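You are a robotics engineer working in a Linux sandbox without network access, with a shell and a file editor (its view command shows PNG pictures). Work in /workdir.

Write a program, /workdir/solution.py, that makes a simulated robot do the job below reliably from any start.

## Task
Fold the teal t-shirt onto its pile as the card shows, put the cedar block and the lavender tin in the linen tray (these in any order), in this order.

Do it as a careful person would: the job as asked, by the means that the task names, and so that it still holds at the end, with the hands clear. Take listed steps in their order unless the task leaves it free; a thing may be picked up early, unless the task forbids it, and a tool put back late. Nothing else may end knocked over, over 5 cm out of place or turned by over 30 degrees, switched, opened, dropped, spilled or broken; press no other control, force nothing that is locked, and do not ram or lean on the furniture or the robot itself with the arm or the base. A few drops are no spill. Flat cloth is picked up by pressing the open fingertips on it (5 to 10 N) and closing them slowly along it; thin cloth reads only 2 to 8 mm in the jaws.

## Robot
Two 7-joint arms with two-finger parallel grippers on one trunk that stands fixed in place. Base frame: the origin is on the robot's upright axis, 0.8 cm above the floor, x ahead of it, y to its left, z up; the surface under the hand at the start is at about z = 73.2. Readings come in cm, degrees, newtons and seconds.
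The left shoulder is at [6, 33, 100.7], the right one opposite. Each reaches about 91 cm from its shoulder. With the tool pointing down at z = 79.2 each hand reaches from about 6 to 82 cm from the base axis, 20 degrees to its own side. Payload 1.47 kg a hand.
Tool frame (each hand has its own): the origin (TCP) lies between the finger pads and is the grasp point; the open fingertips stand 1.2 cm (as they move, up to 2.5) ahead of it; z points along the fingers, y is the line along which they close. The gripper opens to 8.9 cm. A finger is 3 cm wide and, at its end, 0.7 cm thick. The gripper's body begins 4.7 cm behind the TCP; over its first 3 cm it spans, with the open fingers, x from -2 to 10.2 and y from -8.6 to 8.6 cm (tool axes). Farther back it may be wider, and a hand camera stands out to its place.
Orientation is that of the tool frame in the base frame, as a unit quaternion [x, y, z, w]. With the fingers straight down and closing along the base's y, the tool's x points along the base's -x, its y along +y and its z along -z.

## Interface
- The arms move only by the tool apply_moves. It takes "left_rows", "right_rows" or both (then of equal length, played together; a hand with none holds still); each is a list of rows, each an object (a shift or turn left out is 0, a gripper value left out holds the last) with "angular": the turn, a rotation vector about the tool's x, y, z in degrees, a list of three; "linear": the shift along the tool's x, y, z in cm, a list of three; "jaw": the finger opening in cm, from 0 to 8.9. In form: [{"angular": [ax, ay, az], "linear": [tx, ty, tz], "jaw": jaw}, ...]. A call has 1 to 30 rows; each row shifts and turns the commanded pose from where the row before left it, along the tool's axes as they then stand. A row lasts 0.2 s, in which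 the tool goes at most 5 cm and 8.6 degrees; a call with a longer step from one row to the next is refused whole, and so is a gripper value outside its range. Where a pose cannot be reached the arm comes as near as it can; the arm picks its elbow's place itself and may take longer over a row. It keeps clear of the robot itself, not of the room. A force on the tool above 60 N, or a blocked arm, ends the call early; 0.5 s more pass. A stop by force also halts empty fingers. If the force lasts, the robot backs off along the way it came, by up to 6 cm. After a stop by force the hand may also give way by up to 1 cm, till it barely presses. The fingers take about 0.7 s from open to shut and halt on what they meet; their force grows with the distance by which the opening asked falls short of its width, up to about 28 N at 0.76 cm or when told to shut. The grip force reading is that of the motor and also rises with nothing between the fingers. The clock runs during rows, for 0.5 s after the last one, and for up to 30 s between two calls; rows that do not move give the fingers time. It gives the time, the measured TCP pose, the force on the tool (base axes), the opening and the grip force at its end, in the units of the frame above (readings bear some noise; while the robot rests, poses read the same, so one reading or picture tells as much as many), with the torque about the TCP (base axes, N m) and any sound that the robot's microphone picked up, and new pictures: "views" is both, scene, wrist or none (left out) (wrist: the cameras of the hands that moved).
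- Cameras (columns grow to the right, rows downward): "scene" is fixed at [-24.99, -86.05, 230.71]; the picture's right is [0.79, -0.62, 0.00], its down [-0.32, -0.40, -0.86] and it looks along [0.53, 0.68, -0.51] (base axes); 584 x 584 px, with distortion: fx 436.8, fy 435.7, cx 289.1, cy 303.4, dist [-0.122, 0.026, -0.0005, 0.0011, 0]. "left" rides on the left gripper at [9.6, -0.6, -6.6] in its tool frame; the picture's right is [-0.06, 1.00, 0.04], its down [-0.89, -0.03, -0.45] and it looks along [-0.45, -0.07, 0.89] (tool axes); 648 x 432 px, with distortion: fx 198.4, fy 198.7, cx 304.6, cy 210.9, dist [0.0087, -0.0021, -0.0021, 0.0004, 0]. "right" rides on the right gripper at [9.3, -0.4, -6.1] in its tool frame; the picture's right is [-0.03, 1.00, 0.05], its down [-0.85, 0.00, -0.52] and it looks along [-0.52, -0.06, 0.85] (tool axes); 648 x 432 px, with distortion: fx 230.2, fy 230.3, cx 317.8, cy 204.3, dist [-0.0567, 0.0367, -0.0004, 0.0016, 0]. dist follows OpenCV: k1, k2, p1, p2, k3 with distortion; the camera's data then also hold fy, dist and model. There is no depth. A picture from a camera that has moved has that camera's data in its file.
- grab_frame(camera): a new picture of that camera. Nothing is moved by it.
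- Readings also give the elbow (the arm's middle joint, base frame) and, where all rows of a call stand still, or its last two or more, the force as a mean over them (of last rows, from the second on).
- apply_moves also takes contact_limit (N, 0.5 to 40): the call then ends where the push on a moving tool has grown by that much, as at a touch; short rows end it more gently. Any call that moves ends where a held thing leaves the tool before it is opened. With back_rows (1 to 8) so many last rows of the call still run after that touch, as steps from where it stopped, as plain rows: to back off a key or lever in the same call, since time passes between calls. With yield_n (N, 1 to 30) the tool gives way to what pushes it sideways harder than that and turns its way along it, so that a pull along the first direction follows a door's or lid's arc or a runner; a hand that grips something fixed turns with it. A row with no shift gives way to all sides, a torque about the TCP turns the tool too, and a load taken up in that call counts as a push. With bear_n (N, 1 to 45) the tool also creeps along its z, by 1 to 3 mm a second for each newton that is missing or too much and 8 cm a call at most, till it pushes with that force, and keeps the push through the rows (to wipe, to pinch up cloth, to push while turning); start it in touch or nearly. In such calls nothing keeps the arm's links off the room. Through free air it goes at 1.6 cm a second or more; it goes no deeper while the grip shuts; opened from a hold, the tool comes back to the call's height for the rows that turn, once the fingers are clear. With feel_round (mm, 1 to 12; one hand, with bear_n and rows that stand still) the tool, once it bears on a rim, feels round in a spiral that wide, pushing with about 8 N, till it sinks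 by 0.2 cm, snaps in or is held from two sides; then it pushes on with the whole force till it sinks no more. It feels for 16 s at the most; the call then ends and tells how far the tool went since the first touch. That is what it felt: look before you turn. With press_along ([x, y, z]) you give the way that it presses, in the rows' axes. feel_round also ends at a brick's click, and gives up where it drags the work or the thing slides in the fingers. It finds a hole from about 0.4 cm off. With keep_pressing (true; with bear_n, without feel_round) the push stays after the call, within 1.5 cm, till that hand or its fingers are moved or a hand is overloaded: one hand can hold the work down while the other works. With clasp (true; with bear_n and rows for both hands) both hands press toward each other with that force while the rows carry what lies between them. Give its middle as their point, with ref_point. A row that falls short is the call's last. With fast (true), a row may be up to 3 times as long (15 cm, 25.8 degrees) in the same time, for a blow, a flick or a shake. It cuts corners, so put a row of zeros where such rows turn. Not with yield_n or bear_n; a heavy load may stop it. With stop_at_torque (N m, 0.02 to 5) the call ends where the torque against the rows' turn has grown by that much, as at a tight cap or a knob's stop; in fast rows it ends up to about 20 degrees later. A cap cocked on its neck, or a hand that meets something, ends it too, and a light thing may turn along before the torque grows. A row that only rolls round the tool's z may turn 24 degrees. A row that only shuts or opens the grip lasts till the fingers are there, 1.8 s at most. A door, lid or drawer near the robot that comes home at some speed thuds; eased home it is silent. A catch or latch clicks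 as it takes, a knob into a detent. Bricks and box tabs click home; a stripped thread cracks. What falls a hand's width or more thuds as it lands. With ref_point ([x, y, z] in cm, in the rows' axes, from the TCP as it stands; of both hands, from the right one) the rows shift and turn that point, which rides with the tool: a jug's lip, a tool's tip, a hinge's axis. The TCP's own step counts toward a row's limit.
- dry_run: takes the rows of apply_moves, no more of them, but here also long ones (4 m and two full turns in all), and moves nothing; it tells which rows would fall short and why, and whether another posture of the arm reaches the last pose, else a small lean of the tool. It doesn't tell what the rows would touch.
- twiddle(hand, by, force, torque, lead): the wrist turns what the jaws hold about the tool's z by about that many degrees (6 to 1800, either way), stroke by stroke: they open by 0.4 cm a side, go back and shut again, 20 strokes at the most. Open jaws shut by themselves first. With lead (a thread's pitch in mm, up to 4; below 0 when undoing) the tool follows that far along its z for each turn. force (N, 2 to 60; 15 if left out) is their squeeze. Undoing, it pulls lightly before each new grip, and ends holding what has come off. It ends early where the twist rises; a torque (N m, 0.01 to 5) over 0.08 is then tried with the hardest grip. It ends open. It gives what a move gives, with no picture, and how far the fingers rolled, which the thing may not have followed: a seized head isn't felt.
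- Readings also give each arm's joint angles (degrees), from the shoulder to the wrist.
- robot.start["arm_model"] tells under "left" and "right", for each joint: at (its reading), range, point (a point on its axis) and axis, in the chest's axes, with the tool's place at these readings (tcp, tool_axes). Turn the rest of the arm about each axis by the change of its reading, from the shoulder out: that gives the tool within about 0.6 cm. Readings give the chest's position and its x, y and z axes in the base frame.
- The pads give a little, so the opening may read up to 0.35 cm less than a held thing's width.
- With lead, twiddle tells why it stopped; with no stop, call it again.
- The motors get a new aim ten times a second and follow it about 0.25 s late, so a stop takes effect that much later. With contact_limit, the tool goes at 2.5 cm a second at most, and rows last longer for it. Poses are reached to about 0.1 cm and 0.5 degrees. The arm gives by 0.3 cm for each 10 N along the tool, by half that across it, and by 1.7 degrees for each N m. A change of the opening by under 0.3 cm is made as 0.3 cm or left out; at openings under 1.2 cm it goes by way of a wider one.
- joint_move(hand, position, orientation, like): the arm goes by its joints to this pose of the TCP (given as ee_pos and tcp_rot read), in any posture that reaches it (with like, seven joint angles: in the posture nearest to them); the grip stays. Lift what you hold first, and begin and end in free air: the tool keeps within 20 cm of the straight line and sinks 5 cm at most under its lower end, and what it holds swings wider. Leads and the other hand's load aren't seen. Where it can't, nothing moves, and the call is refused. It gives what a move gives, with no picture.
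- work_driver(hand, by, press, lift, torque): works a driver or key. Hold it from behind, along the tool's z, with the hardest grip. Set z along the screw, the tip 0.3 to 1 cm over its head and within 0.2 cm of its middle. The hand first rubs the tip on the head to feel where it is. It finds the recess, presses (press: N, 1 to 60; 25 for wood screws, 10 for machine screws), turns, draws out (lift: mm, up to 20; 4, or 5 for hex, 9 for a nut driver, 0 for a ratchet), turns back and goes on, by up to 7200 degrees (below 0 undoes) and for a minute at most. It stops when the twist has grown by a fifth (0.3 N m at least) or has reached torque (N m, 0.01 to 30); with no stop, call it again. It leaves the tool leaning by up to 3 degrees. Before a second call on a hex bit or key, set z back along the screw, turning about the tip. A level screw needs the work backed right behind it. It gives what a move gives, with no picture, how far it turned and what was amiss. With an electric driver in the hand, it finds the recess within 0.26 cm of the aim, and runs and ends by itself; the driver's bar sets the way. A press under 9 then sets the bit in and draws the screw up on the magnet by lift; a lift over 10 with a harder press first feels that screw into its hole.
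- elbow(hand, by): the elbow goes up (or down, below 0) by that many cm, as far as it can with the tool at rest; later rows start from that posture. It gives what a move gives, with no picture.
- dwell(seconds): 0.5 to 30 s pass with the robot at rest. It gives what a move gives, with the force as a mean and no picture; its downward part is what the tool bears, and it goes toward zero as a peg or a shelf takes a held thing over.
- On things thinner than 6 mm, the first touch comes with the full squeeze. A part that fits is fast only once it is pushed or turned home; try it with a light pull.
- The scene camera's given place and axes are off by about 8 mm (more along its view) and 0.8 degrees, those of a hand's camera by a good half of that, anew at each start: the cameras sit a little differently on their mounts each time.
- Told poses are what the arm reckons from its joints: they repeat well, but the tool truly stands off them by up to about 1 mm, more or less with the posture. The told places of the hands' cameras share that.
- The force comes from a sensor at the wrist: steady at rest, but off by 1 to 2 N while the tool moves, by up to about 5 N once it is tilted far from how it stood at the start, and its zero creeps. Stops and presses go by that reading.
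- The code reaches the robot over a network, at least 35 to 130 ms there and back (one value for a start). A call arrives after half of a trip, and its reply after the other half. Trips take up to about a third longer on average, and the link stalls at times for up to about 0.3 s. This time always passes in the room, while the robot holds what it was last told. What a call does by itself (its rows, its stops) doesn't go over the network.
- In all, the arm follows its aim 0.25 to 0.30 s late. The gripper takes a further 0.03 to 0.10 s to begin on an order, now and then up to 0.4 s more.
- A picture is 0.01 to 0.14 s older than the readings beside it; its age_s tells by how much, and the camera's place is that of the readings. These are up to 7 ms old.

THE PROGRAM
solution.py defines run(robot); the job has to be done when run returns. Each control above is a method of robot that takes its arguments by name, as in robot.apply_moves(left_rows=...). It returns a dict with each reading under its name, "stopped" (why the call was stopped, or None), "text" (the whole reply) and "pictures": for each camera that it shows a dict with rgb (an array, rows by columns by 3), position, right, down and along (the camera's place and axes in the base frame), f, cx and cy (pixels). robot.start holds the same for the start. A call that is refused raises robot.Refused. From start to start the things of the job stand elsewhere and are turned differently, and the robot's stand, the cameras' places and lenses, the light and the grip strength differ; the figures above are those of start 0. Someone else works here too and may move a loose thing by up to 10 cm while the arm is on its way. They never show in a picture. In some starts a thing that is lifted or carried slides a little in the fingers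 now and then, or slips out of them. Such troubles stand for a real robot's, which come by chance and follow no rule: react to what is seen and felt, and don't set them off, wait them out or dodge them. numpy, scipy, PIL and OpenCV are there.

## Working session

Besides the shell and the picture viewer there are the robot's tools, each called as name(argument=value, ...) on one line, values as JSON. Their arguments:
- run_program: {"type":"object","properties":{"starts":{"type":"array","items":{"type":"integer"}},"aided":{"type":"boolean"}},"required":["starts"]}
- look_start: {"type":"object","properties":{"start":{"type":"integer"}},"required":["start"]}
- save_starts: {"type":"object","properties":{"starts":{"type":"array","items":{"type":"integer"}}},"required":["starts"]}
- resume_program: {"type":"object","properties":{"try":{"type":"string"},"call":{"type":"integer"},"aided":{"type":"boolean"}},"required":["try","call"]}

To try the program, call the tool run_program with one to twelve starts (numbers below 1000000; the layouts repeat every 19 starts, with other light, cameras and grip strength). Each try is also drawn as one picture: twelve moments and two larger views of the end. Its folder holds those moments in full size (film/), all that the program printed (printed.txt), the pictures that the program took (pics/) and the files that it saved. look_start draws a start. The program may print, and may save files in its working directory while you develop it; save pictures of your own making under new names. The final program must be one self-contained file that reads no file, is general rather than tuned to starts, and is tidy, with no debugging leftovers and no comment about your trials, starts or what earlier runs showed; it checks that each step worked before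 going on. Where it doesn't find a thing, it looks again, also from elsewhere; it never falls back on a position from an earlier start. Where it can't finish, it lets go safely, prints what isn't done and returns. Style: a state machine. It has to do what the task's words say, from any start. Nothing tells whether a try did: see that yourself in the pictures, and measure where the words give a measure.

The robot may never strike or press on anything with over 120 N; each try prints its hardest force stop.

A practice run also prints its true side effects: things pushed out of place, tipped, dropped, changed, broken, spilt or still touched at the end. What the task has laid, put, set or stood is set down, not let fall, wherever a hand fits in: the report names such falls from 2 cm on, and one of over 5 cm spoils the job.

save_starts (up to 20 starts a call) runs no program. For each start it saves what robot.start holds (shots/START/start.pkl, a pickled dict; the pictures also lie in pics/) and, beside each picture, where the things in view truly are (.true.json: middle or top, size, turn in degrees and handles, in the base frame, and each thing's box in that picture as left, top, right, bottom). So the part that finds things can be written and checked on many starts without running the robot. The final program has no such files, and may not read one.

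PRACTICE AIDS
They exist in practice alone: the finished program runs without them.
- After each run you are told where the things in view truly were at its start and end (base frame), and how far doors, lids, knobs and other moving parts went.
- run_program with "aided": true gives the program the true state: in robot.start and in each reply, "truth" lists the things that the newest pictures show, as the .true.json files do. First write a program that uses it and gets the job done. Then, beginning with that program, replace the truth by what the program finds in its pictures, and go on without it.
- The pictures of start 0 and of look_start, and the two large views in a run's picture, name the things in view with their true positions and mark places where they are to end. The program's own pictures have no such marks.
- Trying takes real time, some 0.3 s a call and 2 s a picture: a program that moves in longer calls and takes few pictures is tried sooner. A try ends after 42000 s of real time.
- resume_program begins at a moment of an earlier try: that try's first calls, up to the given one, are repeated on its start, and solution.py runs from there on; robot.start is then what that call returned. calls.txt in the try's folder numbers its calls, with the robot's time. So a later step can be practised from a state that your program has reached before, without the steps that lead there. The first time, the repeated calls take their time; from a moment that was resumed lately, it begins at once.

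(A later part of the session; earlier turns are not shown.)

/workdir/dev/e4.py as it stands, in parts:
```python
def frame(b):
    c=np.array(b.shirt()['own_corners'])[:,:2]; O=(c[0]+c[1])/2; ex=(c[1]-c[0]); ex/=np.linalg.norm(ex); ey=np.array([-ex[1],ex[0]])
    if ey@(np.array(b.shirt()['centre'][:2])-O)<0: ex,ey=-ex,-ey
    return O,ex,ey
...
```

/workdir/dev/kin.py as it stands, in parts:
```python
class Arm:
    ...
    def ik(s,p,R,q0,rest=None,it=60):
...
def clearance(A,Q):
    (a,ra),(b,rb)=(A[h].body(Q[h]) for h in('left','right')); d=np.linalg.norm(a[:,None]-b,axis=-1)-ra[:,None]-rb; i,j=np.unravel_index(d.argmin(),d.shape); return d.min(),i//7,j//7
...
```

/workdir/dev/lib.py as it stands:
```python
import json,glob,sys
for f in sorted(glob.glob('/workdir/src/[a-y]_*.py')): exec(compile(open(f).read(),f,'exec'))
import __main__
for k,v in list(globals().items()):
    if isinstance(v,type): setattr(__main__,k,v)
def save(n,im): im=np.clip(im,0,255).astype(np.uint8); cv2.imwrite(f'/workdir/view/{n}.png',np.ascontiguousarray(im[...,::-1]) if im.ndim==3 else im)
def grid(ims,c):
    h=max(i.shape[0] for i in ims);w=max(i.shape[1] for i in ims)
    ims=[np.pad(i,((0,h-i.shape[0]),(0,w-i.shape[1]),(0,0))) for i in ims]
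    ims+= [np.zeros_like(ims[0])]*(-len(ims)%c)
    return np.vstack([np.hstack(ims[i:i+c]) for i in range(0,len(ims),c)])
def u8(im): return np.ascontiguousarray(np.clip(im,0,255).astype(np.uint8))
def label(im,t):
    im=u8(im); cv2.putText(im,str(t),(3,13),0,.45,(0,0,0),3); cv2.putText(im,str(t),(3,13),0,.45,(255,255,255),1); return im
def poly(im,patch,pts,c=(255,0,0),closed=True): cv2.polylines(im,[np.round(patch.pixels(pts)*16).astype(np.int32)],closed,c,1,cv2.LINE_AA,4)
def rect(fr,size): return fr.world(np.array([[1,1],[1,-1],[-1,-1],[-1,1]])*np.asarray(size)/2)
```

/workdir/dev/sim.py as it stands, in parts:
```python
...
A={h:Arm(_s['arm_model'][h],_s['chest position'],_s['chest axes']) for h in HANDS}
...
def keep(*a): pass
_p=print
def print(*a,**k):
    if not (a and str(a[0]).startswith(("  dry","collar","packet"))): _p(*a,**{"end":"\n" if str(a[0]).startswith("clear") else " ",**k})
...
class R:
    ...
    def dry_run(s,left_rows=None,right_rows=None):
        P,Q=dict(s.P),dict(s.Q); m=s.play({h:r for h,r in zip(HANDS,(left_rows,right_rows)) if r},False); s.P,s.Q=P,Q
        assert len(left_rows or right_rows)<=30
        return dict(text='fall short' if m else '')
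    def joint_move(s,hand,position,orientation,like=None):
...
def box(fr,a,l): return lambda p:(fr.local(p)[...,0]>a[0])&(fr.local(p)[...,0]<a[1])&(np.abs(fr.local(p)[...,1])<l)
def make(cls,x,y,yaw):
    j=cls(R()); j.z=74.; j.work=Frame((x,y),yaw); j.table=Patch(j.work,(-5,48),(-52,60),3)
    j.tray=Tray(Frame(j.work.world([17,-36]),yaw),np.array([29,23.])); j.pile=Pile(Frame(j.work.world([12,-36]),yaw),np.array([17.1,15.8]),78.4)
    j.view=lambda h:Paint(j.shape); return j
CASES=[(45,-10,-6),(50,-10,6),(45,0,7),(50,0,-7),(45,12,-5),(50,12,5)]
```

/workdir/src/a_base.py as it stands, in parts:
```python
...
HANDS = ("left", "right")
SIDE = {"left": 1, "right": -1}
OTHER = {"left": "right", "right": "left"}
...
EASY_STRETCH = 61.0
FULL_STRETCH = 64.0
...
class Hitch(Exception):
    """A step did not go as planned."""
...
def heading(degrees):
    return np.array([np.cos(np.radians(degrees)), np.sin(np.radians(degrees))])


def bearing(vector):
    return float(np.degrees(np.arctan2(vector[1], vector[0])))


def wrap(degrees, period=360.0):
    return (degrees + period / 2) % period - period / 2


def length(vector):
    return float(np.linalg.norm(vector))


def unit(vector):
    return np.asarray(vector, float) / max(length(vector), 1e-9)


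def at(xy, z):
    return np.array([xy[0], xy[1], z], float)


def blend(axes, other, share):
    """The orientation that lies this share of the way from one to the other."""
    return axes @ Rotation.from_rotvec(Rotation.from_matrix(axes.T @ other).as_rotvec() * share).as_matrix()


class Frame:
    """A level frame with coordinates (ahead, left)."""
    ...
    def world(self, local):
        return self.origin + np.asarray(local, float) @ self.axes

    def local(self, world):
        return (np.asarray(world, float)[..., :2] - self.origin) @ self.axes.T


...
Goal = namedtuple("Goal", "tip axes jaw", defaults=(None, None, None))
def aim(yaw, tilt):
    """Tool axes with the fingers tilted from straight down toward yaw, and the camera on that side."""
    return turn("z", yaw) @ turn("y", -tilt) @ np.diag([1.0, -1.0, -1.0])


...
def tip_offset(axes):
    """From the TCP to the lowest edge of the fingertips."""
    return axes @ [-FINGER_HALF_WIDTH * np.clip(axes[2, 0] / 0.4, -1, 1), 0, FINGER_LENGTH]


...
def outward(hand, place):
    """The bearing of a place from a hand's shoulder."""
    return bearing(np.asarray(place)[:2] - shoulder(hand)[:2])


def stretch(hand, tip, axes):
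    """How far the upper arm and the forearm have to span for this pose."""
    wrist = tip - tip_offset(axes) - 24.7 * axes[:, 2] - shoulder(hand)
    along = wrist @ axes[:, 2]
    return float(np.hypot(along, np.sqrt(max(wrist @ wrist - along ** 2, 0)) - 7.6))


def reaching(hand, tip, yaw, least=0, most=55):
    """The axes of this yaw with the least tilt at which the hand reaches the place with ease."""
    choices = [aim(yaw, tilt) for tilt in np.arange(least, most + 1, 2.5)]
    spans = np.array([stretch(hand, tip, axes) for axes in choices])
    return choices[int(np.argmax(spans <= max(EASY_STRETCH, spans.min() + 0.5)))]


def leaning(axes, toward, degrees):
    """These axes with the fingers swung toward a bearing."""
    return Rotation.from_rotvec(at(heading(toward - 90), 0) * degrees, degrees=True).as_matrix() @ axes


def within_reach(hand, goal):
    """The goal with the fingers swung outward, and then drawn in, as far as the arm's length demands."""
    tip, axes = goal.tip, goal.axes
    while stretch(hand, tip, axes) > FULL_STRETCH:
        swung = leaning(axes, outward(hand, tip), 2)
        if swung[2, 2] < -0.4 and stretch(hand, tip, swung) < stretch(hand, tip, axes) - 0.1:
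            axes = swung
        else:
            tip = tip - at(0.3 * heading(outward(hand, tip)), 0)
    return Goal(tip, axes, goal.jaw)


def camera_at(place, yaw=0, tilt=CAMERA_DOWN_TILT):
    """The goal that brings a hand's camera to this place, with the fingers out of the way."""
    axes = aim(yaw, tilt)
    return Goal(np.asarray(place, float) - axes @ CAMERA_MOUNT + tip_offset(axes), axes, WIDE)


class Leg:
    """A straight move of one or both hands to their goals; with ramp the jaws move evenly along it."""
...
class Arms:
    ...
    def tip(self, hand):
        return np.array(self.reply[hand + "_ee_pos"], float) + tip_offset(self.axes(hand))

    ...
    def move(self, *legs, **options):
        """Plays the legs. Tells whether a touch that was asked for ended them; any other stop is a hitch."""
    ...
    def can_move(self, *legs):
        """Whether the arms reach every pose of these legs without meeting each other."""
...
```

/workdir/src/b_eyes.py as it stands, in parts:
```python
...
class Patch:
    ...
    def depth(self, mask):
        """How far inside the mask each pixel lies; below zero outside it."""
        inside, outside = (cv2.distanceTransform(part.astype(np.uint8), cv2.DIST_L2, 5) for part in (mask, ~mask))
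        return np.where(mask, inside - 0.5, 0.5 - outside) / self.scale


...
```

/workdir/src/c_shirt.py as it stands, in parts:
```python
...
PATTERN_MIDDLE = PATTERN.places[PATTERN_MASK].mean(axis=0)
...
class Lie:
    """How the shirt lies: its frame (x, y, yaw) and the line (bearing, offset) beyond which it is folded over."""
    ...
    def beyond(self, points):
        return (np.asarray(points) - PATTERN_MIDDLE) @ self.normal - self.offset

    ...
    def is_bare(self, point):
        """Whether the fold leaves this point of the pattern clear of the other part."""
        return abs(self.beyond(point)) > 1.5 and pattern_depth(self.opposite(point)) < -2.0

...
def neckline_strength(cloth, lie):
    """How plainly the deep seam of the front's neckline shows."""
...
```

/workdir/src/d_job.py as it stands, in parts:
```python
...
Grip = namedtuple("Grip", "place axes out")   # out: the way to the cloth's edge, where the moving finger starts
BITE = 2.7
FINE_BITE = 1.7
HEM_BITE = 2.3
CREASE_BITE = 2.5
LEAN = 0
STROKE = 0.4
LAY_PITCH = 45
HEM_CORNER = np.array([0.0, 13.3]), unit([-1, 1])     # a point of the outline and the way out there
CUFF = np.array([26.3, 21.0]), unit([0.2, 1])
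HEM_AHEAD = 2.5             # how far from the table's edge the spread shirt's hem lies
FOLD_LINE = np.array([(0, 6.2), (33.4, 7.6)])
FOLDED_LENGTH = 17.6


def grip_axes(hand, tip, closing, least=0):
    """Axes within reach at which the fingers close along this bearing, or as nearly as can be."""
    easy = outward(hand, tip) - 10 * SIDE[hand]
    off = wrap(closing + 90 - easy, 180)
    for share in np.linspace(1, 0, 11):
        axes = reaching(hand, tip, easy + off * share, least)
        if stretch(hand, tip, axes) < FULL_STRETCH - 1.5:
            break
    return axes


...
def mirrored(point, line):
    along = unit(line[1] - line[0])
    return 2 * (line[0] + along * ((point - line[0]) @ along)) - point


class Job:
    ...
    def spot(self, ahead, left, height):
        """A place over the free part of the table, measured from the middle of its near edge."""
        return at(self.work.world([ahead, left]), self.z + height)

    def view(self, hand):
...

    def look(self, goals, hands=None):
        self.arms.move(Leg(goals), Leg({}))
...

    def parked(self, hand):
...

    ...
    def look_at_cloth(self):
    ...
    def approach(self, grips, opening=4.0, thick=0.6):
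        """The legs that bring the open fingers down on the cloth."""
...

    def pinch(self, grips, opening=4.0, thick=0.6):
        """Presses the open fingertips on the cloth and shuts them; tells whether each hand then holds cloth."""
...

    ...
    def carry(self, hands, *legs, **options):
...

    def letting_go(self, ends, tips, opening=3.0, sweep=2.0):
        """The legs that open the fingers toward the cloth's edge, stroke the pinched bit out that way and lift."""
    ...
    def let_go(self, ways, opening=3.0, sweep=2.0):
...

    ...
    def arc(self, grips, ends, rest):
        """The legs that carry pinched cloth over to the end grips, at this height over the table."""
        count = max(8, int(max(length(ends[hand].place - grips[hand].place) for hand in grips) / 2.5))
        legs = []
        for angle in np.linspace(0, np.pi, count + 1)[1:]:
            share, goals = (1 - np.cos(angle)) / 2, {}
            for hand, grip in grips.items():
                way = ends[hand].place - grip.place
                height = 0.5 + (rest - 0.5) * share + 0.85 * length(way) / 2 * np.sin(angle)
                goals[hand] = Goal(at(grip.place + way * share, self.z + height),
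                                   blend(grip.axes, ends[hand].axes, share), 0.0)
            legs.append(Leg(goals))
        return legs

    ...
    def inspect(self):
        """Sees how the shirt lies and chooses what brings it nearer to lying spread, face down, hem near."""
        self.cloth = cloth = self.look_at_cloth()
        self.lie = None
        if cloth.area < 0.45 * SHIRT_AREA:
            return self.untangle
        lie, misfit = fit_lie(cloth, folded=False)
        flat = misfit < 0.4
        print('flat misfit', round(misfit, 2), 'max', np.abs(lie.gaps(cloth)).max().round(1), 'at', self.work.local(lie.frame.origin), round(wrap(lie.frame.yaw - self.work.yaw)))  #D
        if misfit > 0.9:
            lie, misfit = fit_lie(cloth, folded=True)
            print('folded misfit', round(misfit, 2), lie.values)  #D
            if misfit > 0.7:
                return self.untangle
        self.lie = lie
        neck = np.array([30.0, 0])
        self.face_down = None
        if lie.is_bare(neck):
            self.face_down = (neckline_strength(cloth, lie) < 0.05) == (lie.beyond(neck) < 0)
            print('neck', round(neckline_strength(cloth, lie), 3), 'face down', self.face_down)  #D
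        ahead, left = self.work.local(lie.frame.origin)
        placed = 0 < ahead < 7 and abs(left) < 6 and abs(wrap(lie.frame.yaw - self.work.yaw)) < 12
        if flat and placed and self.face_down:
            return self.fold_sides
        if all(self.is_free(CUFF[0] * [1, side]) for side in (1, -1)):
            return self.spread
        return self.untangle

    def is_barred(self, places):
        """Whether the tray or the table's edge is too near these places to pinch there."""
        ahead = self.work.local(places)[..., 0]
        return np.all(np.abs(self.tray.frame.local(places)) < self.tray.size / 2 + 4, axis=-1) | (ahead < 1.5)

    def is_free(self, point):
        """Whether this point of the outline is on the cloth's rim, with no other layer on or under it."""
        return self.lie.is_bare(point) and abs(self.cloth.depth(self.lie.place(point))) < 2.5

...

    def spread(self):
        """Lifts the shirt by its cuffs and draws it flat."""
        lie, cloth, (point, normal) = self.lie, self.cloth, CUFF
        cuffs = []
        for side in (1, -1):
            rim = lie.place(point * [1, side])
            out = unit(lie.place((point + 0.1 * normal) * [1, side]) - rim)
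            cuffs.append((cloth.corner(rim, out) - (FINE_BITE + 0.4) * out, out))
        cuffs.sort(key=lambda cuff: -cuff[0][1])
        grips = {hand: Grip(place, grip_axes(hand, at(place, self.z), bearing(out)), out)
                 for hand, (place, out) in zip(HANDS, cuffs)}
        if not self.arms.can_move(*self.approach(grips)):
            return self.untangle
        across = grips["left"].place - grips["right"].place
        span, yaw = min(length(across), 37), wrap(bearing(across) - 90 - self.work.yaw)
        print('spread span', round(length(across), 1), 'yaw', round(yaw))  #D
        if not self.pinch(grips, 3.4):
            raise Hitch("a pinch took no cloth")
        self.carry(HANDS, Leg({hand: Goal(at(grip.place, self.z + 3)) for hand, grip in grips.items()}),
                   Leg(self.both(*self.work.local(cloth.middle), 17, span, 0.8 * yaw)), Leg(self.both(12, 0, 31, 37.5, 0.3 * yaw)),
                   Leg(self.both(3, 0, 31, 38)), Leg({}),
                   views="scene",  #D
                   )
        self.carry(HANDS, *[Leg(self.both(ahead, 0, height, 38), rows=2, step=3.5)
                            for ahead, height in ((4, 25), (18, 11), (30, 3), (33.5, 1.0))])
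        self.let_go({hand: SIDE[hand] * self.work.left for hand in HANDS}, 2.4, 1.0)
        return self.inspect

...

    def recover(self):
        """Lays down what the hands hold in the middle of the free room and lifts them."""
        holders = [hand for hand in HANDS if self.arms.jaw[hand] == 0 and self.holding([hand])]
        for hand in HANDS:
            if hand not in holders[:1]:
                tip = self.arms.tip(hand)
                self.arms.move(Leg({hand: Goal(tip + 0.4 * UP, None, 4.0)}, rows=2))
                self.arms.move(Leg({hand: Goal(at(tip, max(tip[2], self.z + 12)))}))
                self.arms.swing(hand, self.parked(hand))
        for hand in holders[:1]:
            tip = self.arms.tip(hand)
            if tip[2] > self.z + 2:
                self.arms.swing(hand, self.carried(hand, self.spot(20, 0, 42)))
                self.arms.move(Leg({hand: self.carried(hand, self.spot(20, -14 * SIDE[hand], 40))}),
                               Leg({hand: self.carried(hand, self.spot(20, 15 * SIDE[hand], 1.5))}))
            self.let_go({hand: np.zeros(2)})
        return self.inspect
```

```bash
cd /workdir; python3 - <<'E'
import re
s=open('src/a_base.py').read()
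s=s.replace('def within_reach(hand, goal):','def within_reach(hand, goal, limit=FULL_STRETCH):').replace('while stretch(hand, tip, axes) > FULL_STRETCH:','while stretch(hand, tip, axes) > limit:')
open('src/a_base.py','w').write(s)
s=open('src/d_job.py').read()
a=s.index('    def spread(self):'); b=s.index('    def recover(self):')
new='''    def side_spots(self, side):
        """Where to pinch the cuff and the hem's corner on this side of the shirt, each with the way to the edge."""
        spots = []
        for (corner, normal), held in ((CUFF, CUFF_HOLD), (HEM_CORNER, HEM_HOLD)):
            rim, *near = self.lie.place(np.array([corner, corner + 0.1 * normal, corner + [0, 0.1],
                                                  corner + 0.1 * (held - corner)]) * [1, side])
            pointing, out, inward = (np.array(near) - rim) * 10
            spots.append((self.cloth.corner(rim, pointing) + inward, out))
        return spots

    def pair_axes(self, spots, tilt, skew):
        """Grips for both hands at these spots; where they are one behind the other, the nearer hand tilts away."""
        grips = {}
        for hand, (place, out) in spots.items():
            behind = unit(spots[OTHER[hand]][0] - place) @ heading(outward(hand, place)) > 0.7
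            grips[hand] = Grip(place, grip_axes(hand, at(place, self.z), bearing(out), tilt * behind, skew), out)
        return grips

    def laying(self, grips, cuff_hand):
        """The legs that hang the shirt from one side and draw it flat toward the robot, and the grips at their end."""
        collar = SIDE[cuff_hand]
        across = grips["left"].place - grips["right"].place
        yaw = wrap(bearing(across) - 90 - self.work.yaw)
        shirt = Frame(self.work.world([NEAR_FOLD + HALF_WIDTH, -collar * 17.5]), self.work.yaw + 90 * collar)
        middle = self.work.local((grips["left"].place + grips["right"].place + self.cloth.middle) / 3)
        tracks, ends = {}, {}
        for hand, grip in grips.items():
            along, wide = CUFF_HOLD if hand == cuff_hand else HEM_HOLD
            ahead, left = self.work.local(shirt.world([along, collar * wide]))
            start = wrap(bearing(grip.axes[:, 1]) + 90 - self.work.yaw)
            final = np.sign(start - yaw) * (90 - SKEW)
            drop, lift = wide + CUFF[0][1], 3.0 * (hand != cuff_hand)

            def goal(local, height, share=1.0):
                axes = aim(self.work.yaw + start + (final - start) * share, 20 * (final * SIDE[hand] < 0))
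                return within_reach(hand, Goal(self.spot(*local, height), blend(grip.axes, axes, share), 0.0), EASY_STRETCH)

            def turning(centre, height, share):
                return goal(centre + SIDE[hand] * 12 * heading(90 + yaw * (1 - share)), height, share)

            tracks[hand] = [Goal(at(grip.place, self.z + 4), None, 0.0), turning(middle, drop - 16, 0.2),
                            turning(np.array([22, -4 * collar]), drop + lift, 0.7),
                            goal((HANG_AHEAD, left), drop + lift + 3), goal((HANG_AHEAD, left), drop + lift + 2)]
            for touching, place, slope in ((6, HANG_AHEAD, 84), (16, HANG_AHEAD - 13, 68), (26, NEAR_FOLD + 6, 45)):
                run, rise = (drop - touching) * heading(slope)
                tracks[hand].append(goal((place - run, left), rise))
            tracks[hand].append(goal((ahead, left), 0.8))
            ends[hand] = Grip(self.work.world([ahead, left]), tracks[hand][-1].axes, -self.work.ahead)
        legs = [Leg(dict(zip(tracks, goals)), rows=2, step=4) for goals in zip(*tracks.values())]
        return legs, ends

    def spread(self):
        """Lifts the shirt by one side, spreads it across the table and folds that side in."""
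        crease = self.work.world([(NEAR_FOLD - SLACK, 0), (NEAR_FOLD - SLACK, 1)])

        def choices():
            options = []
            for side in self.free_sides():
                for cuff_hand in HANDS:
                    spots = dict(zip((cuff_hand, OTHER[cuff_hand]), self.side_spots(side)))
                    yaw = abs(wrap(bearing(spots["left"][0] - spots["right"][0]) - 90 - self.work.yaw))
                    wrong_face = self.face_down is not None and self.face_down != (side == SIDE[cuff_hand])
                    cost = yaw + 100 * wrong_face + 40 * (SIDE[cuff_hand] * self.work.origin[1] > 0)
                    cost -= 1000 * ((side, cuff_hand) == FORCE)  #D
                    options += [(cost, cuff_hand, spots)] * (yaw < 120)
            for _, cuff_hand, spots in sorted(options, key=lambda option: option[0]):
                for tilt, skew in POSTURES:
                    grips = self.pair_axes(spots, tilt, skew)
                    legs, laid = self.laying(grips, cuff_hand)
                    ends = {hand: Grip(mirrored(grip.place, crease), grip.axes, -grip.out) for hand, grip in laid.items()}
                    if self.arms.can_move(*self.approach(grips, 3.4), *legs, *self.arc(laid, ends, 1.0)):
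                        print('spread', cuff_hand, round(_), tilt, skew)  #D
                        yield grips, legs, self.arc(laid, ends, 1.0)

        grips, legs, arc = self.first_way(choices())
        self.take(grips, 3.4)
        self.carry(HANDS, *legs[:5],
                   views="scene",  #D
                   )
        self.carry(HANDS, *legs[5:],
                   views="both",  #D
                   )
        self.carry(HANDS, *arc)
        self.let_go(dict.fromkeys(HANDS, self.work.ahead))
        return self.inspect

    @staticmethod
    def first_way(choices):
        for choice in choices:
            return choice
        raise Hitch("the arms find no way")

    def take(self, grips, opening, thick=0.6):
        if not self.pinch(grips, opening, thick):
            raise Hitch("a pinch took no cloth")

    def fold_over(self, places, targets, out, rest, opening, thick=0.6):
        """Pinches an edge at two places and lays it over, onto the targets."""
        def choices():
            lefts = [0, 1] if (places[0] - places[1] + targets[0] - targets[1]) @ heading(90 - 3 * places[0][1]) > 0 else [1, 0]
            for tilt, skew in POSTURES:
                for left in lefts:
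                    grips, ends = (self.pair_axes({"left": (spots[left], way), "right": (spots[1 - left], way)}, tilt, skew)
                                   for spots, way in ((places, out), (targets, -out)))
                    tips = {hand: at(end.place, self.z + rest) for hand, end in ends.items()}
                    if self.arms.can_move(*self.approach(grips, opening), *self.arc(grips, ends, rest),
                                          *self.letting_go(ends, tips)):
                        print('fold', left, tilt, skew)  #D
                        yield grips, ends

        grips, ends = self.first_way(choices())
        self.take(grips, opening, thick)
        self.carry(HANDS, *self.arc(grips, ends, rest),
                   views="wrist",  #D
                   )
        self.let_go(dict.fromkeys(HANDS, -out))

    def fold_far_side(self):
        """Folds the far side with its sleeve in, as far from the near crease as the pile is wide."""
        shirt = self.lie.frame
        side = int(np.sign(shirt.left @ self.work.ahead))
        out = side * shirt.left
        near = np.array([self.cloth.edge(shirt.world([along, 0]), -out) for along in (4, 28)])
        print('near crease', shirt.local(near)[:, 1], self.work.local(near)[:, 0])  #D
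        places = [place for place, _ in self.side_spots(side)]
        crease = near + (2 * HALF_WIDTH + SLACK) * out
        self.fold_over(places, [mirrored(place, crease) for place in places], out, 1.3, 3.2)
        self.cloth = self.look_at_cloth()
        return self.fold_hem

    def fold_hem(self):
        """Lays the hem on the collar."""
        cloth = self.cloth
        strip = Frame(cloth.middle, self.lie.frame.yaw)
        points = strip.local(cloth.points)
        ends = [strip.world(points[half].mean(axis=0)) for half in (points[:, 0] < -8, points[:, 0] > 8)]
        strip = Frame(cloth.edge(ends[0], unit(ends[0] - ends[1])), bearing(ends[1] - ends[0]))
        whole = strip.local(cloth.rim)[:, 0].max()
        print('strip', np.ptp(strip.local(cloth.rim), axis=0))  #D
        places, targets = [], []
        for side in (1, -1):
            wide = strip.local(cloth.edge(strip.world([3, 0]), side * strip.left))[1] - HEM_INSET * side
            places.append(cloth.edge(strip.world([5, wide]), -strip.ahead) + HEM_BITE * strip.ahead)
            targets.append(strip.world([2 * (whole - FOLDED_LENGTH) - 1.3 - HEM_BITE, wide]))
        self.fold_over(places, targets, -strip.ahead, 2.0, HEM_BITE + 1.5, 1.0)
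        self.cloth = self.look_at_cloth()
        self.packet = Frame(self.cloth.middle, strip.yaw)
        return self.stack

    def stack(self):
        """Takes the folded shirt by its near edge, turns it face up and lays it on the pile."""
        cloth, pile, hand = self.cloth, self.pile.frame, "right"
        rim = self.packet.local(cloth.rim)
        packet = Frame(self.packet.world((rim.min(axis=0) + rim.max(axis=0)) / 2), self.packet.yaw)
        edge = -90 * np.sign(packet.left @ self.work.ahead)
        edge = 180 if BY_CREASE else edge  #D
        out = heading(packet.yaw + edge)
        held, loose = cloth.edge(packet.origin, out), cloth.edge(packet.origin, -out)
        width = length(held - loose)
        lay = Frame(pile.origin, pile.yaw - edge)
        print('packet', np.ptp(rim, axis=0), 'width', round(width, 1), 'edge at', self.work.local(held))  #D
        self.arms.move(Leg({OTHER[hand]: self.parked(OTHER[hand])}))

        def choices():
            turned = lay.yaw + 180 - bearing(out)
            for roll in (LAY_ROLL, LAY_ROLL - 15, LAY_ROLL - 30):
                for yaw in sorted((wrap(lay.yaw + 90), wrap(lay.yaw - 90)), key=lambda yaw: abs(yaw) + abs(wrap(yaw - turned))):
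                    def over(along, height, lean):
                        axes = leaning(aim(yaw, 0), lay.yaw + 180, lean)
                        return Leg({hand: Goal(at(lay.world([along, 0]), self.pile.top + height), axes)}, step=2.5)

                    grip = Grip(held - EDGE_BITE * out, aim(yaw - turned, 0), out)
                    hang = width - EDGE_BITE + 1
                    end = width / 2 - EDGE_BITE + 1
                    legs = [Leg({hand: Goal(at(grip.place - 1.0 * out, self.z + 6), None, 0.0)}, step=2.5),
                            Leg({hand: Goal(at(grip.place - 6.0 * out, self.z + hang + 2))}, step=2.5),
                            Leg({hand: Goal(at((2 * grip.place + pile.origin) / 3, self.pile.top + hang + 5))}),
                            over(-width / 2, hang + 5, 0), over(-width / 2, hang, 10), over(end - 5, hang - 4, 25),
                            over(end - 1, 4, roll), over(end, 1.8, roll)]
                    away = [over(end + 5.5, 2.8, roll), over(end + 5, 10, 15)]
                    if self.arms.can_move(*self.approach({hand: grip}), *legs, *away):
                        print('stack', roll, round(yaw))  #D
                        yield grip, legs, away

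        grip, legs, away = self.first_way(choices())
        self.take({hand: grip}, EDGE_BITE + 1.8, 2.0)
        legs[3].goals['left'] = camera_at(self.spot(14, -4, 24), -80, 75)  #D
        self.arms.move(*legs[:4], views='wrist'); legs = legs[4:]  #D
        self.carry([hand], *legs,
                   views="wrist",  #D
                   )
        self.view('left')  #D
        self.arms.move(Leg({hand: Goal(self.arms.tip(hand) + at(lay.ahead, 0.8), None, 3.5)}, rows=3, ramp=True), *away)
        self.view('left')  #D
        views = self.look({"left": self.parked("left"), hand: camera_at(at(pile.world([-2, 0]), self.z + 32), pile.yaw)}, [hand])
        keep('final', (views, self.work, self.pile.top + 1.5, self.arms.reply.get('truth')))  #D
        return None

'''
s=s[:a]+new+s[b:]
s=s.replace('''FINE_BITE = 1.7
HEM_BITE = 2.3
CREASE_BITE = 2.5
LEAN = 0
STROKE = 0.4
LAY_PITCH = 45
''','''HEM_BITE = 1.8
HEM_INSET = 2.2
EDGE_BITE = 3.5
LAY_ROLL = 45
BY_CREASE = False  #D
FORCE = None  #D
SKEW = 20
ARC = 0.85
POSTURES = (35, 20), (50, 20), (55, 30), (60, 40)
''').replace('''HEM_AHEAD = 2.5             # how far from the table's edge the spread shirt's hem lies
FOLD_LINE = np.array([(0, 6.2), (33.4, 7.6)])
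FOLDED_LENGTH = 17.6
''','''CUFF_HOLD = np.array([25.7, 19.3])
HEM_HOLD = np.array([1.2, 11.6])
HANG_AHEAD = 37.0           # how far from the table's edge the hanging shirt is let down
NEAR_FOLD = 3.0             # and how far from it the first crease lies
HALF_WIDTH = 7.5
SLACK = 0.4                 # what a crease's round takes from the width
FOLDED_LENGTH = 18.0
''')
s=s.replace('''def grip_axes(hand, tip, closing, least=0):
    """Axes within reach at which the fingers close along this bearing, or as nearly as can be."""
    easy = outward(hand, tip) - 10 * SIDE[hand]
    off = wrap(closing + 90 - easy, 180)
''','''def grip_axes(hand, tip, closing, least=0, skew=0):
    """Axes within reach at which the fingers close along this bearing, give or take the skew, or as nearly as can be."""
    easy = outward(hand, tip) - 10 * SIDE[hand]
    off = wrap(closing + 90 - easy, 180)
    off -= np.clip(off, -skew, skew)
''').replace('0.85 * length(way)','ARC * length(way)')
a=s.index('        self.lie = lie\n'); b=s.index('    def is_barred')
s=s[:a]+'''        self.lie = lie
        neck = np.array([30.0, 0])
        self.face_down = None
        if lie.is_bare(neck):
            self.face_down = (neckline_strength(cloth, lie) < 0.05) == (lie.beyond(neck) < 0)
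            print('neck', round(neckline_strength(cloth, lie), 3), 'face down', self.face_down)  #D
        return self.spread if self.free_sides() else self.untangle

    def free_sides(self):
        return [side for side in (1, -1) if all(self.is_free(mark[0] * [1, side]) for mark in (CUFF, HEM_CORNER))]

'''+s[b:]
open('src/d_job.py','w').write(s)
E
cd dev; cat > s1.py <<'E'
from sim import *
import lib
def lie_at(j,a,l,yaw,fold=(0,99)): return Lie((*j.work.world([a,l]),j.work.yaw+yaw,*fold))
for name in sys.argv[1:]:
  for c in CASES:
    j=make(Job,*c); sg=-1 if name[-1]=='-' else 1; st=name.strip('+-'); j.face_down=None; lib.FORCE=None
    j.lie=lie_at(j,10.5,-17.5*sg,90*sg,(90*sg,7.5)); fr=j.lie.frame
    if st in('flatL','flatR'): j.lie=lie_at(j,2.5,0,0); lib.FORCE=(1 if st[-1]=='L' else -1,'left' if sg>0 else 'right'); st='spread'
    if st=='diag':
        f0=Frame((0,0),c[2]+38*sg); o=j.work.world([31,-20*sg])-f0.world([0,-13.3*sg]); n=heading(142*sg); j.lie=Lie((*o,f0.yaw,142*sg,(np.array([0,-13.3*sg])-PATTERN_MIDDLE)@n)); st='spread'
    j.shape=lambda p:j.lie.depth(p)>0
    if st=='fold_hem': j.shape=box(fr,(0,35),7.5)
    if st=='stack': j.shape=box(fr,(17.5,35.3),7.5); j.packet=fr
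    print(name,c,end=' ')
    try: j.cloth=j.look_at_cloth(); getattr(j,st)(); j.look_at_cloth()
    except Hitch as e: print('HITCH',e,end=' ')
    print(f'clear {j.robot.clear:.0f} body {j.robot.body:.0f} wind {j.robot.wind:.0f} t {j.robot.t:.0f}')
E
python3 s1.py spread+ fold_far_side+ fold_hem+ stack+ stack- flatL+ flatR+
```

```text
spread+ (45, -10, -6) spread left 18 35 20 clear 9 body 29 wind 106 t 27
spread+ (50, -10, 6) spread left 18 35 20 clear 9 body 32 wind 108 t 27
spread+ (45, 0, 7) spread left 18 35 20 clear 6 body 22 wind 96 t 26
spread+ (50, 0, -7) spread left 18 35 20 clear 9 body 28 wind 85 t 26
spread+ (45, 12, -5) spread left 58 35 20 clear 8 body 29 wind 108 t 29
spread+ (50, 12, 5) spread left 58 35 20 clear 9 body 31 wind 100 t 27
fold_far_side+ (45, -10, -6) near crease [7.7 7.7] [2.8 2.8] fold 0 35 20 clear 10 body 32 wind 90 t 22
fold_far_side+ (50, -10, 6) near crease [7.7 7.7] [2.8 2.8] fold 0 35 20 clear 10 body 32 wind 84 t 22
fold_far_side+ (45, 0, 7) near crease [7.7 7.7] [2.8 2.8] fold 0 35 20 clear 6 body 30 wind 129 t 21
fold_far_side+ (50, 0, -7) near crease [7.7 7.7] [2.8 2.8] fold 0 35 20 clear 5 body 32 wind 85 t 19
fold_far_side+ (45, 12, -5) near crease [7.7 7.7] [2.8 2.8] fold 0 35 20 clear 5 body 30 wind 81 t 19
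fold_far_side+ (50, 12, 5) near crease [7.7 7.7] [2.8 2.8] fold 0 35 20 clear 5 body 32 wind 84 t 19
fold_hem+ (45, -10, -6) strip [34.7 14.7] Traceback (most recent call last):
  File "/workdir/dev/s1.py", line 15, in <module>
    try: j.cloth=j.look_at_cloth(); getattr(j,st)(); j.look_at_cloth()
                                    ~~~~~~~~~~~~~^^
  File "/workdir/src/d_job.py", line 445, in fold_hem
    self.fold_over(places, targets, -strip.ahead, 2.0, HEM_BITE + 1.5, 1.0)
    ~~~~~~~~~~~~~~^^^^^^^^^^^^^^^^^^^^^^^^^^^^^^^^^^^^^^^^^^^^^^^^^^^^^^^^^
  File "/workdir/src/d_job.py", line 411, in fold_over
    grips, ends = self.first_way(choices())
                  ~~~~~~~~~~~~~~^^^^^^^^^^^
  File "/workdir/src/d_job.py", line 389, in first_way
    for choice in choices:
                  ^^^^^^^
  File "/workdir/src/d_job.py", line 403, in choices
    grips, ends = (self.pair_axes({"left": (spots[left], way), "right": (spots[1 - left], way)}, tilt, skew)
    ^^^^^^^^^^^
  File "/workdir/src/d_job.py", line 403, in <genexpr>
    grips, ends = (self.pair_axes({"left": (spots[left], way), "right": (spots[1 - left], way)}, tilt, skew)
                   ~~~~~~~~~~~~~~^^^^^^^^^^^^^^^^^^^^^^^^^^^^^^^^^^^^^^^^^^^^^^^^^^^^^^^^^^^^^^^^^^^^^^^^^^^
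  File "/workdir/src/d_job.py", line 316, in pair_axes
    grips[hand] = Grip(place, grip_axes(hand, at(place, self.z), bearing(out), tilt * behind, skew), out)
                              ~~~~~~~~~^^^^^^^^^^^^^^^^^^^^^^^^^^^^^^^^^^^^^^^^^^^^^^^^^^^^^^^^^^^^
  File "/workdir/src/d_job.py", line 31, in grip_axes
    axes = reaching(hand, tip, easy + off * share, least)
  File "/workdir/src/a_base.py", line 135, in reaching
    return choices[int(np.argmax(spans <= max(EASY_STRETCH, spans.min() + 0.5)))]
                                                            ~~~~~~~~~^^
    return umr_minimum(a, axis, None, out, keepdims, initial, where)
ValueError: zero-size array to reduction operation minimum which has no identity
```

```bash
cd /workdir/dev; sed -i 's/def reaching(hand, tip, yaw, least=0, most=55)/def reaching(hand, tip, yaw, least=0, most=60)/' ../src/a_base.py; python3 s1.py fold_hem+ stack+ stack- flatL+ flatR+ diag+ | sed 's/strip \[[^]]*\]//'
```

```text
fold_hem+ (45, -10, -6)  HITCH the arms find no way clear 18 body 32 wind 50 t 3
fold_hem+ (50, -10, 6)  fold 1 60 40 clear 2 body 19 wind 83 t 22
fold_hem+ (45, 0, 7)  fold 1 60 40 clear 2 body 21 wind 61 t 19
fold_hem+ (50, 0, -7)  fold 0 60 40 clear 2 body 28 wind 172 t 21
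fold_hem+ (45, 12, -5)  HITCH the arms find no way clear 18 body 30 wind 67 t 3
fold_hem+ (50, 12, 5)  fold 1 60 40 clear 2 body 32 wind 172 t 22
stack+ (45, -10, -6) stack 45 -6 clear 17 body 29 wind 165 t 33
stack+ (50, -10, 6) stack 45 6 clear 17 body 29 wind 165 t 33
stack+ (45, 0, 7) stack 45 7 clear 17 body 28 wind 143 t 31
stack+ (50, 0, -7) stack 45 -7 clear 17 body 29 wind 152 t 32
stack+ (45, 12, -5) stack 45 -5 clear 14 body 20 wind 128 t 31
stack+ (50, 12, 5) stack 45 5 clear 14 body 26 wind 131 t 31
stack- (45, -10, -6) stack 45 -6    ! row 13 the arm would meet the other arm (np.int64(6), np.int64(4)) HITCH a pose was out of reach clear 1 body 32 wind 165 t 23
stack- (50, -10, 6) stack 45 6    ! row 13 the arm would meet the other arm (np.int64(6), np.int64(4)) HITCH a pose was out of reach clear 0 body 33 wind 165 t 23
stack- (45, 0, 7) stack 45 7    ! row 12 the arm would meet the other arm (np.int64(6), np.int64(4)) HITCH a pose was out of reach clear 1 body 31 wind 143 t 22
stack- (50, 0, -7) stack 45 -7    ! row 12 the arm would meet the other arm (np.int64(6), np.int64(4)) HITCH a pose was out of reach clear 1 body 33 wind 152 t 22
stack- (45, 12, -5) stack 45 -5    ! row 13 the arm would meet the other arm (np.int64(6), np.int64(4)) HITCH a pose was out of reach clear 1 body 30 wind 149 t 22
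stack- (50, 12, 5) stack 45 5    ! row 13 the arm would meet the other arm (np.int64(6), np.int64(4)) HITCH a pose was out of reach clear 0 body 31 wind 131 t 22
flatL+ (45, -10, -6) spread left -929 35 20 clear 10 body 22 wind 116 t 27
flatL+ (50, -10, 6) spread left -929 35 20 clear 10 body 26 wind 129 t 27
flatL+ (45, 0, 7) spread left -929 35 20 clear 11 body 17 wind 120 t 27
flatL+ (50, 0, -7) spread left -929 35 20 clear 8 body 13 wind 96 t 27
flatL+ (45, 12, -5) spread left -889 35 20 clear 4 body 25 wind 94 t 30
flatL+ (50, 12, 5) spread left -889 35 20 clear 8 body 24 wind 96 t 27
flatR+ (45, -10, -6) spread left 71 35 20 clear 10 body 22 wind 116 t 27
flatR+ (50, -10, 6) spread left -891 35 20 clear 3 body 30 wind 143 t 28
flatR+ (45, 0, 7) spread right 71 35 20 clear 11 body 12 wind 105 t 27
flatR+ (50, 0, -7) spread left 71 35 20 clear 8 body 13 wind 96 t 27
flatR+ (45, 12, -5) spread right 71 35 20 clear 11 body 25 wind 135 t 27
flatR+ (50, 12, 5) spread right 71 35 20 clear 9 body 23 wind 116 t 27
diag+ (45, -10, -6) HITCH the arms find no way clear 18 body 32 wind 50 t 3
diag+ (50, -10, 6) HITCH the arms find no way clear 18 body 33 wind 65 t 3
diag+ (45, 0, 7) HITCH the arms find no way clear 18 body 31 wind 50 t 3
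diag+ (50, 0, -7) HITCH the arms find no way clear 18 body 34 wind 51 t 3
diag+ (45, 12, -5) HITCH the arms find no way clear 18 body 30 wind 67 t 3
diag+ (50, 12, 5) HITCH the arms find no way clear 18 body 33 wind 53 t 3
```

```bash
cd /workdir/dev; sed -i "s/        return dict(text='fall short' if m else '')/        if m and os.environ.get('V'): _p('\\\\n   dry:',m.replace('np.int64',''),end='')\n        return dict(text='fall short' if m else '')/" sim.py; V=1 python3 s1.py diag+ | head -20;  V=1 python3 s1.py fold_hem+ | head -24
cat > s2.py <<'E'
from sim import *
import itertools
def pose(h,xy,yaw,tilt,lean=0):
    M=leaning(aim(yaw,tilt),-90*SIDE[h],lean); tip=at(xy,75); q,e,a=A[h].ik(tip-tip_offset(M),M,np.radians([15,-29,-2,140,-11,41,20.]))
    return q if e<.3 else None
for x in (45,51):
 for y in (-25,-10,5,20):
  for far in ('left',):
    near=OTHER[far]; res=[]
    F={(s,t):pose(far,(x+15.8,y),-s*SIDE[far],t) for s in (0,20,35) for t in (-15,0,15,30)}
    N={(s,t):pose(near,(x+5.2,y),-s*SIDE[near],t) for s in (0,20,35) for t in (35,50,65)}
    for (a,qa),(b,qb) in itertools.product(F.items(),N.items()):
        if qa is not None and qb is not None: c=clearance(A,{far:qa,near:qb}); res.append((round(float(c[0]),1),a,b,int(c[1]),int(c[2])))
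    res.sort(reverse=True); _p=__builtins__.print; _p(x,y,res[:1],[r for r in res if r[2][1]<=50][:1],[r for r in res if r[2][0]<=20 and r[1][0]<=20][:1])
E
python3 s2.py
```

```text
diag+ (45, -10, -6) HITCH the arms find no way clear 18 body 32 wind 50 t 3
diag+ (50, -10, 6) HITCH the arms find no way clear 18 body 33 wind 65 t 3
diag+ (45, 0, 7) HITCH the arms find no way clear 18 body 31 wind 50 t 3
diag+ (50, 0, -7) HITCH the arms find no way clear 18 body 34 wind 51 t 3
diag+ (45, 12, -5) HITCH the arms find no way clear 18 body 30 wind 67 t 3
diag+ (50, 12, 5) HITCH the arms find no way clear 18 body 33 wind 53 t 3
fold_hem+ (45, -10, -6) strip [34.7 14.7] 
   dry: row 1 the arm would meet the other arm ((6), (5))
   dry: row 1 the arm would meet the other arm ((5), (6))
   dry: row 1 the arm would meet the other arm ((6), (5))
   dry: row 1 the arm would meet the other arm ((5), (6))
   dry: row 1 the arm would meet the other arm ((6), (5))
   dry: row 1 the arm would meet the other arm ((5), (6))
   dry: row 1 the arm would meet the other arm ((6), (5))
   dry: row 1 the arm would meet the other arm ((5), (6))HITCH the arms find no way clear 18 body 32 wind 50 t 3
fold_hem+ (50, -10, 6) strip [34.7 14.7] 
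   dry: row 1 the arm would meet the other arm ((6), (5))
   dry: row 1 the arm would meet the other arm ((4), (3))
   dry: row 1 the arm would meet the other arm ((6), (5))
   dry: row 1 the arm would meet the other arm ((5), (6))
   dry: row 1 the arm would meet the other arm ((6), (5))
   dry: row 1 the arm would meet the other arm ((5), (6))
   dry: row 1 the arm would meet the other arm ((6), (5))fold 1 60 40 clear 2 body 19 wind 83 t 22
fold_hem+ (45, 0, 7) strip [34.7 15.1] 
   dry: row 1 the arm would meet the other arm ((6), (5))
   dry: row 1 the arm would meet the other arm ((5), (6))
   dry: row 1 the arm would meet the other arm ((6), (5))
   dry: row 1 the arm would meet the other arm ((5), (6))
   dry: row 1 the arm would meet the other arm ((6), (5))
   dry: row 1 the arm would meet the other arm ((5), (6))
45 -25 [(2.8, (35, 30), (35, 65), 5, 6)] [(-0.6, (35, 30), (0, 50), 5, 6)] [(1.1, (20, 30), (20, 65), 5, 6)]
45 -10 [(6.9, (35, 0), (0, 65), 5, 6)] [(3.5, (35, 0), (35, 50), 5, 6)] [(6.9, (20, 0), (0, 65), 5, 6)]
45 5 [(6.9, (35, 0), (0, 65), 5, 6)] [(5.7, (0, -15), (35, 50), 5, 6)] [(6.9, (20, 0), (0, 65), 5, 6)]
45 20 [(6.9, (35, 0), (0, 65), 5, 6)] [(5.7, (0, -15), (35, 50), 5, 6)] [(6.9, (20, 0), (0, 65), 5, 6)]
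51 -25 [] [] []
51 -10 [(4.8, (35, 15), (20, 65), 5, 6)] [(1.3, (35, 15), (35, 50), 5, 6)] [(4.2, (20, 15), (20, 65), 5, 6)]
51 5 [(6.9, (35, 0), (0, 65), 5, 6)] [(5.5, (0, -15), (35, 50), 5, 6)] [(6.9, (20, 0), (0, 65), 5, 6)]
51 20 [(6.9, (35, 0), (0, 65), 5, 6)] [(5.7, (0, -15), (35, 50), 5, 6)] [(6.9, (20, 0), (0, 65), 5, 6)]
```

```bash
cd /workdir; python3 - <<'E'
s=open('src/d_job.py').read()
s=s.replace("behind = unit(spots[OTHER[hand]][0] - place) @ heading(outward(hand, place)) > 0.7","behind = unit(spots[OTHER[hand]][0] - place)[0] > 0.7")
s=s.replace("POSTURES = (35, 20), (50, 20), (55, 30), (60, 40)","POSTURES = (35, 20), (52, 20), (60, 20), (65, 35)")
s=s.replace("return self.lie.is_bare(point) and abs(self.cloth.depth(self.lie.place(point))) < 2.5","bare = self.lie.is_bare(point) or abs(self.lie.beyond(point)) < 2.5\n        return bare and abs(self.cloth.depth(self.lie.place(point))) < 2.5")
open('src/d_job.py','w').write(s)
E
sed -i 's/least=0, most=60)/least=0, most=65)/' src/a_base.py; cd dev; V=1 python3 s1.py diag+ fold_hem+ | sed 's/strip \[[^]]*\]//; s/the arm would meet the other arm//' | tr -d '\n' | sed 's/ t [0-9]*/\n/g'
```

```text
diag+ (45, -10, -6) HITCH the arms find no way clear 18 body 32 wind 50
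diag+ (50, -10, 6) HITCH the arms find no way clear 18 body 33 wind 65
diag+ (45, 0, 7) HITCH the arms find no way clear 18 body 31 wind 50
diag+ (50, 0, -7) HITCH the arms find no way clear 18 body 34 wind 51
diag+ (45, 12, -5) HITCH the arms find no way clear 18 body 30 wind 67
diag+ (50, 12, 5) HITCH the arms find no way clear 18 body 33 wind 53
fold_hem+ (45, -10, -6)     dry: row 1  ((6), (5))   dry: row 1  ((5), (6))fold 0 52 20    ! left row 2 short 0.7 2 q[ -11    1   35  134 -172    7  172] HITCH a pose was out of reach clear 3 body 23 wind 170
fold_hem+ (50, -10, 6)     dry: row 1  ((6), (5))   dry: row 1  ((6), (6))fold 0 52 20 clear 2 body 23 wind 155
fold_hem+ (45, 0, 7)     dry: row 1  ((6), (5))   dry: row 1  ((5), (6))   dry: row 14  ((6), (5))   dry: row 1  ((5), (6))fold 0 60 20    ! left row 7 short 0.0 3 q[ -13   -4   36  155 -165   31  172] HITCH a pose was out of reach clear 3 body 24 wind 171
fold_hem+ (50, 0, -7)     dry: row 1  ((6), (5))   dry: row 1  ((5), (6))   dry: row 9  ((6), (5))   dry: row 1  ((5), (6))   dry: left row 10 short 0.2 4 q[   0   10   26  132 -172   22  171]   dry: row 1  ((5), (6))   dry: left row 8 short 0.4 7 q[ -14   15   47  129 -172   24  166]   dry: right row 1 short 0.0 4 q[  -4   -1   22  135 -171    8  172]HITCH the arms find no way clear 18 body 34 wind 51
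fold_hem+ (45, 12, -5)     dry: row 1  ((6), (5))   dry: row 1  ((5), (6))   dry: row 7  ((6), (5))   dry: row 1  ((5), (6))   dry: row 9  ((6), (5))fold 1 60 20 clear 3 body 23 wind 157
fold_hem+ (50, 12, 5)     dry: row 1  ((6), (5))   dry: row 1  ((5), (6))   dry: row 6  ((6), (5))   dry: row 1  ((5), (6))   dry: row 8  ((6), (5))fold 1 60 20 clear 2 body 23 wind 169
```

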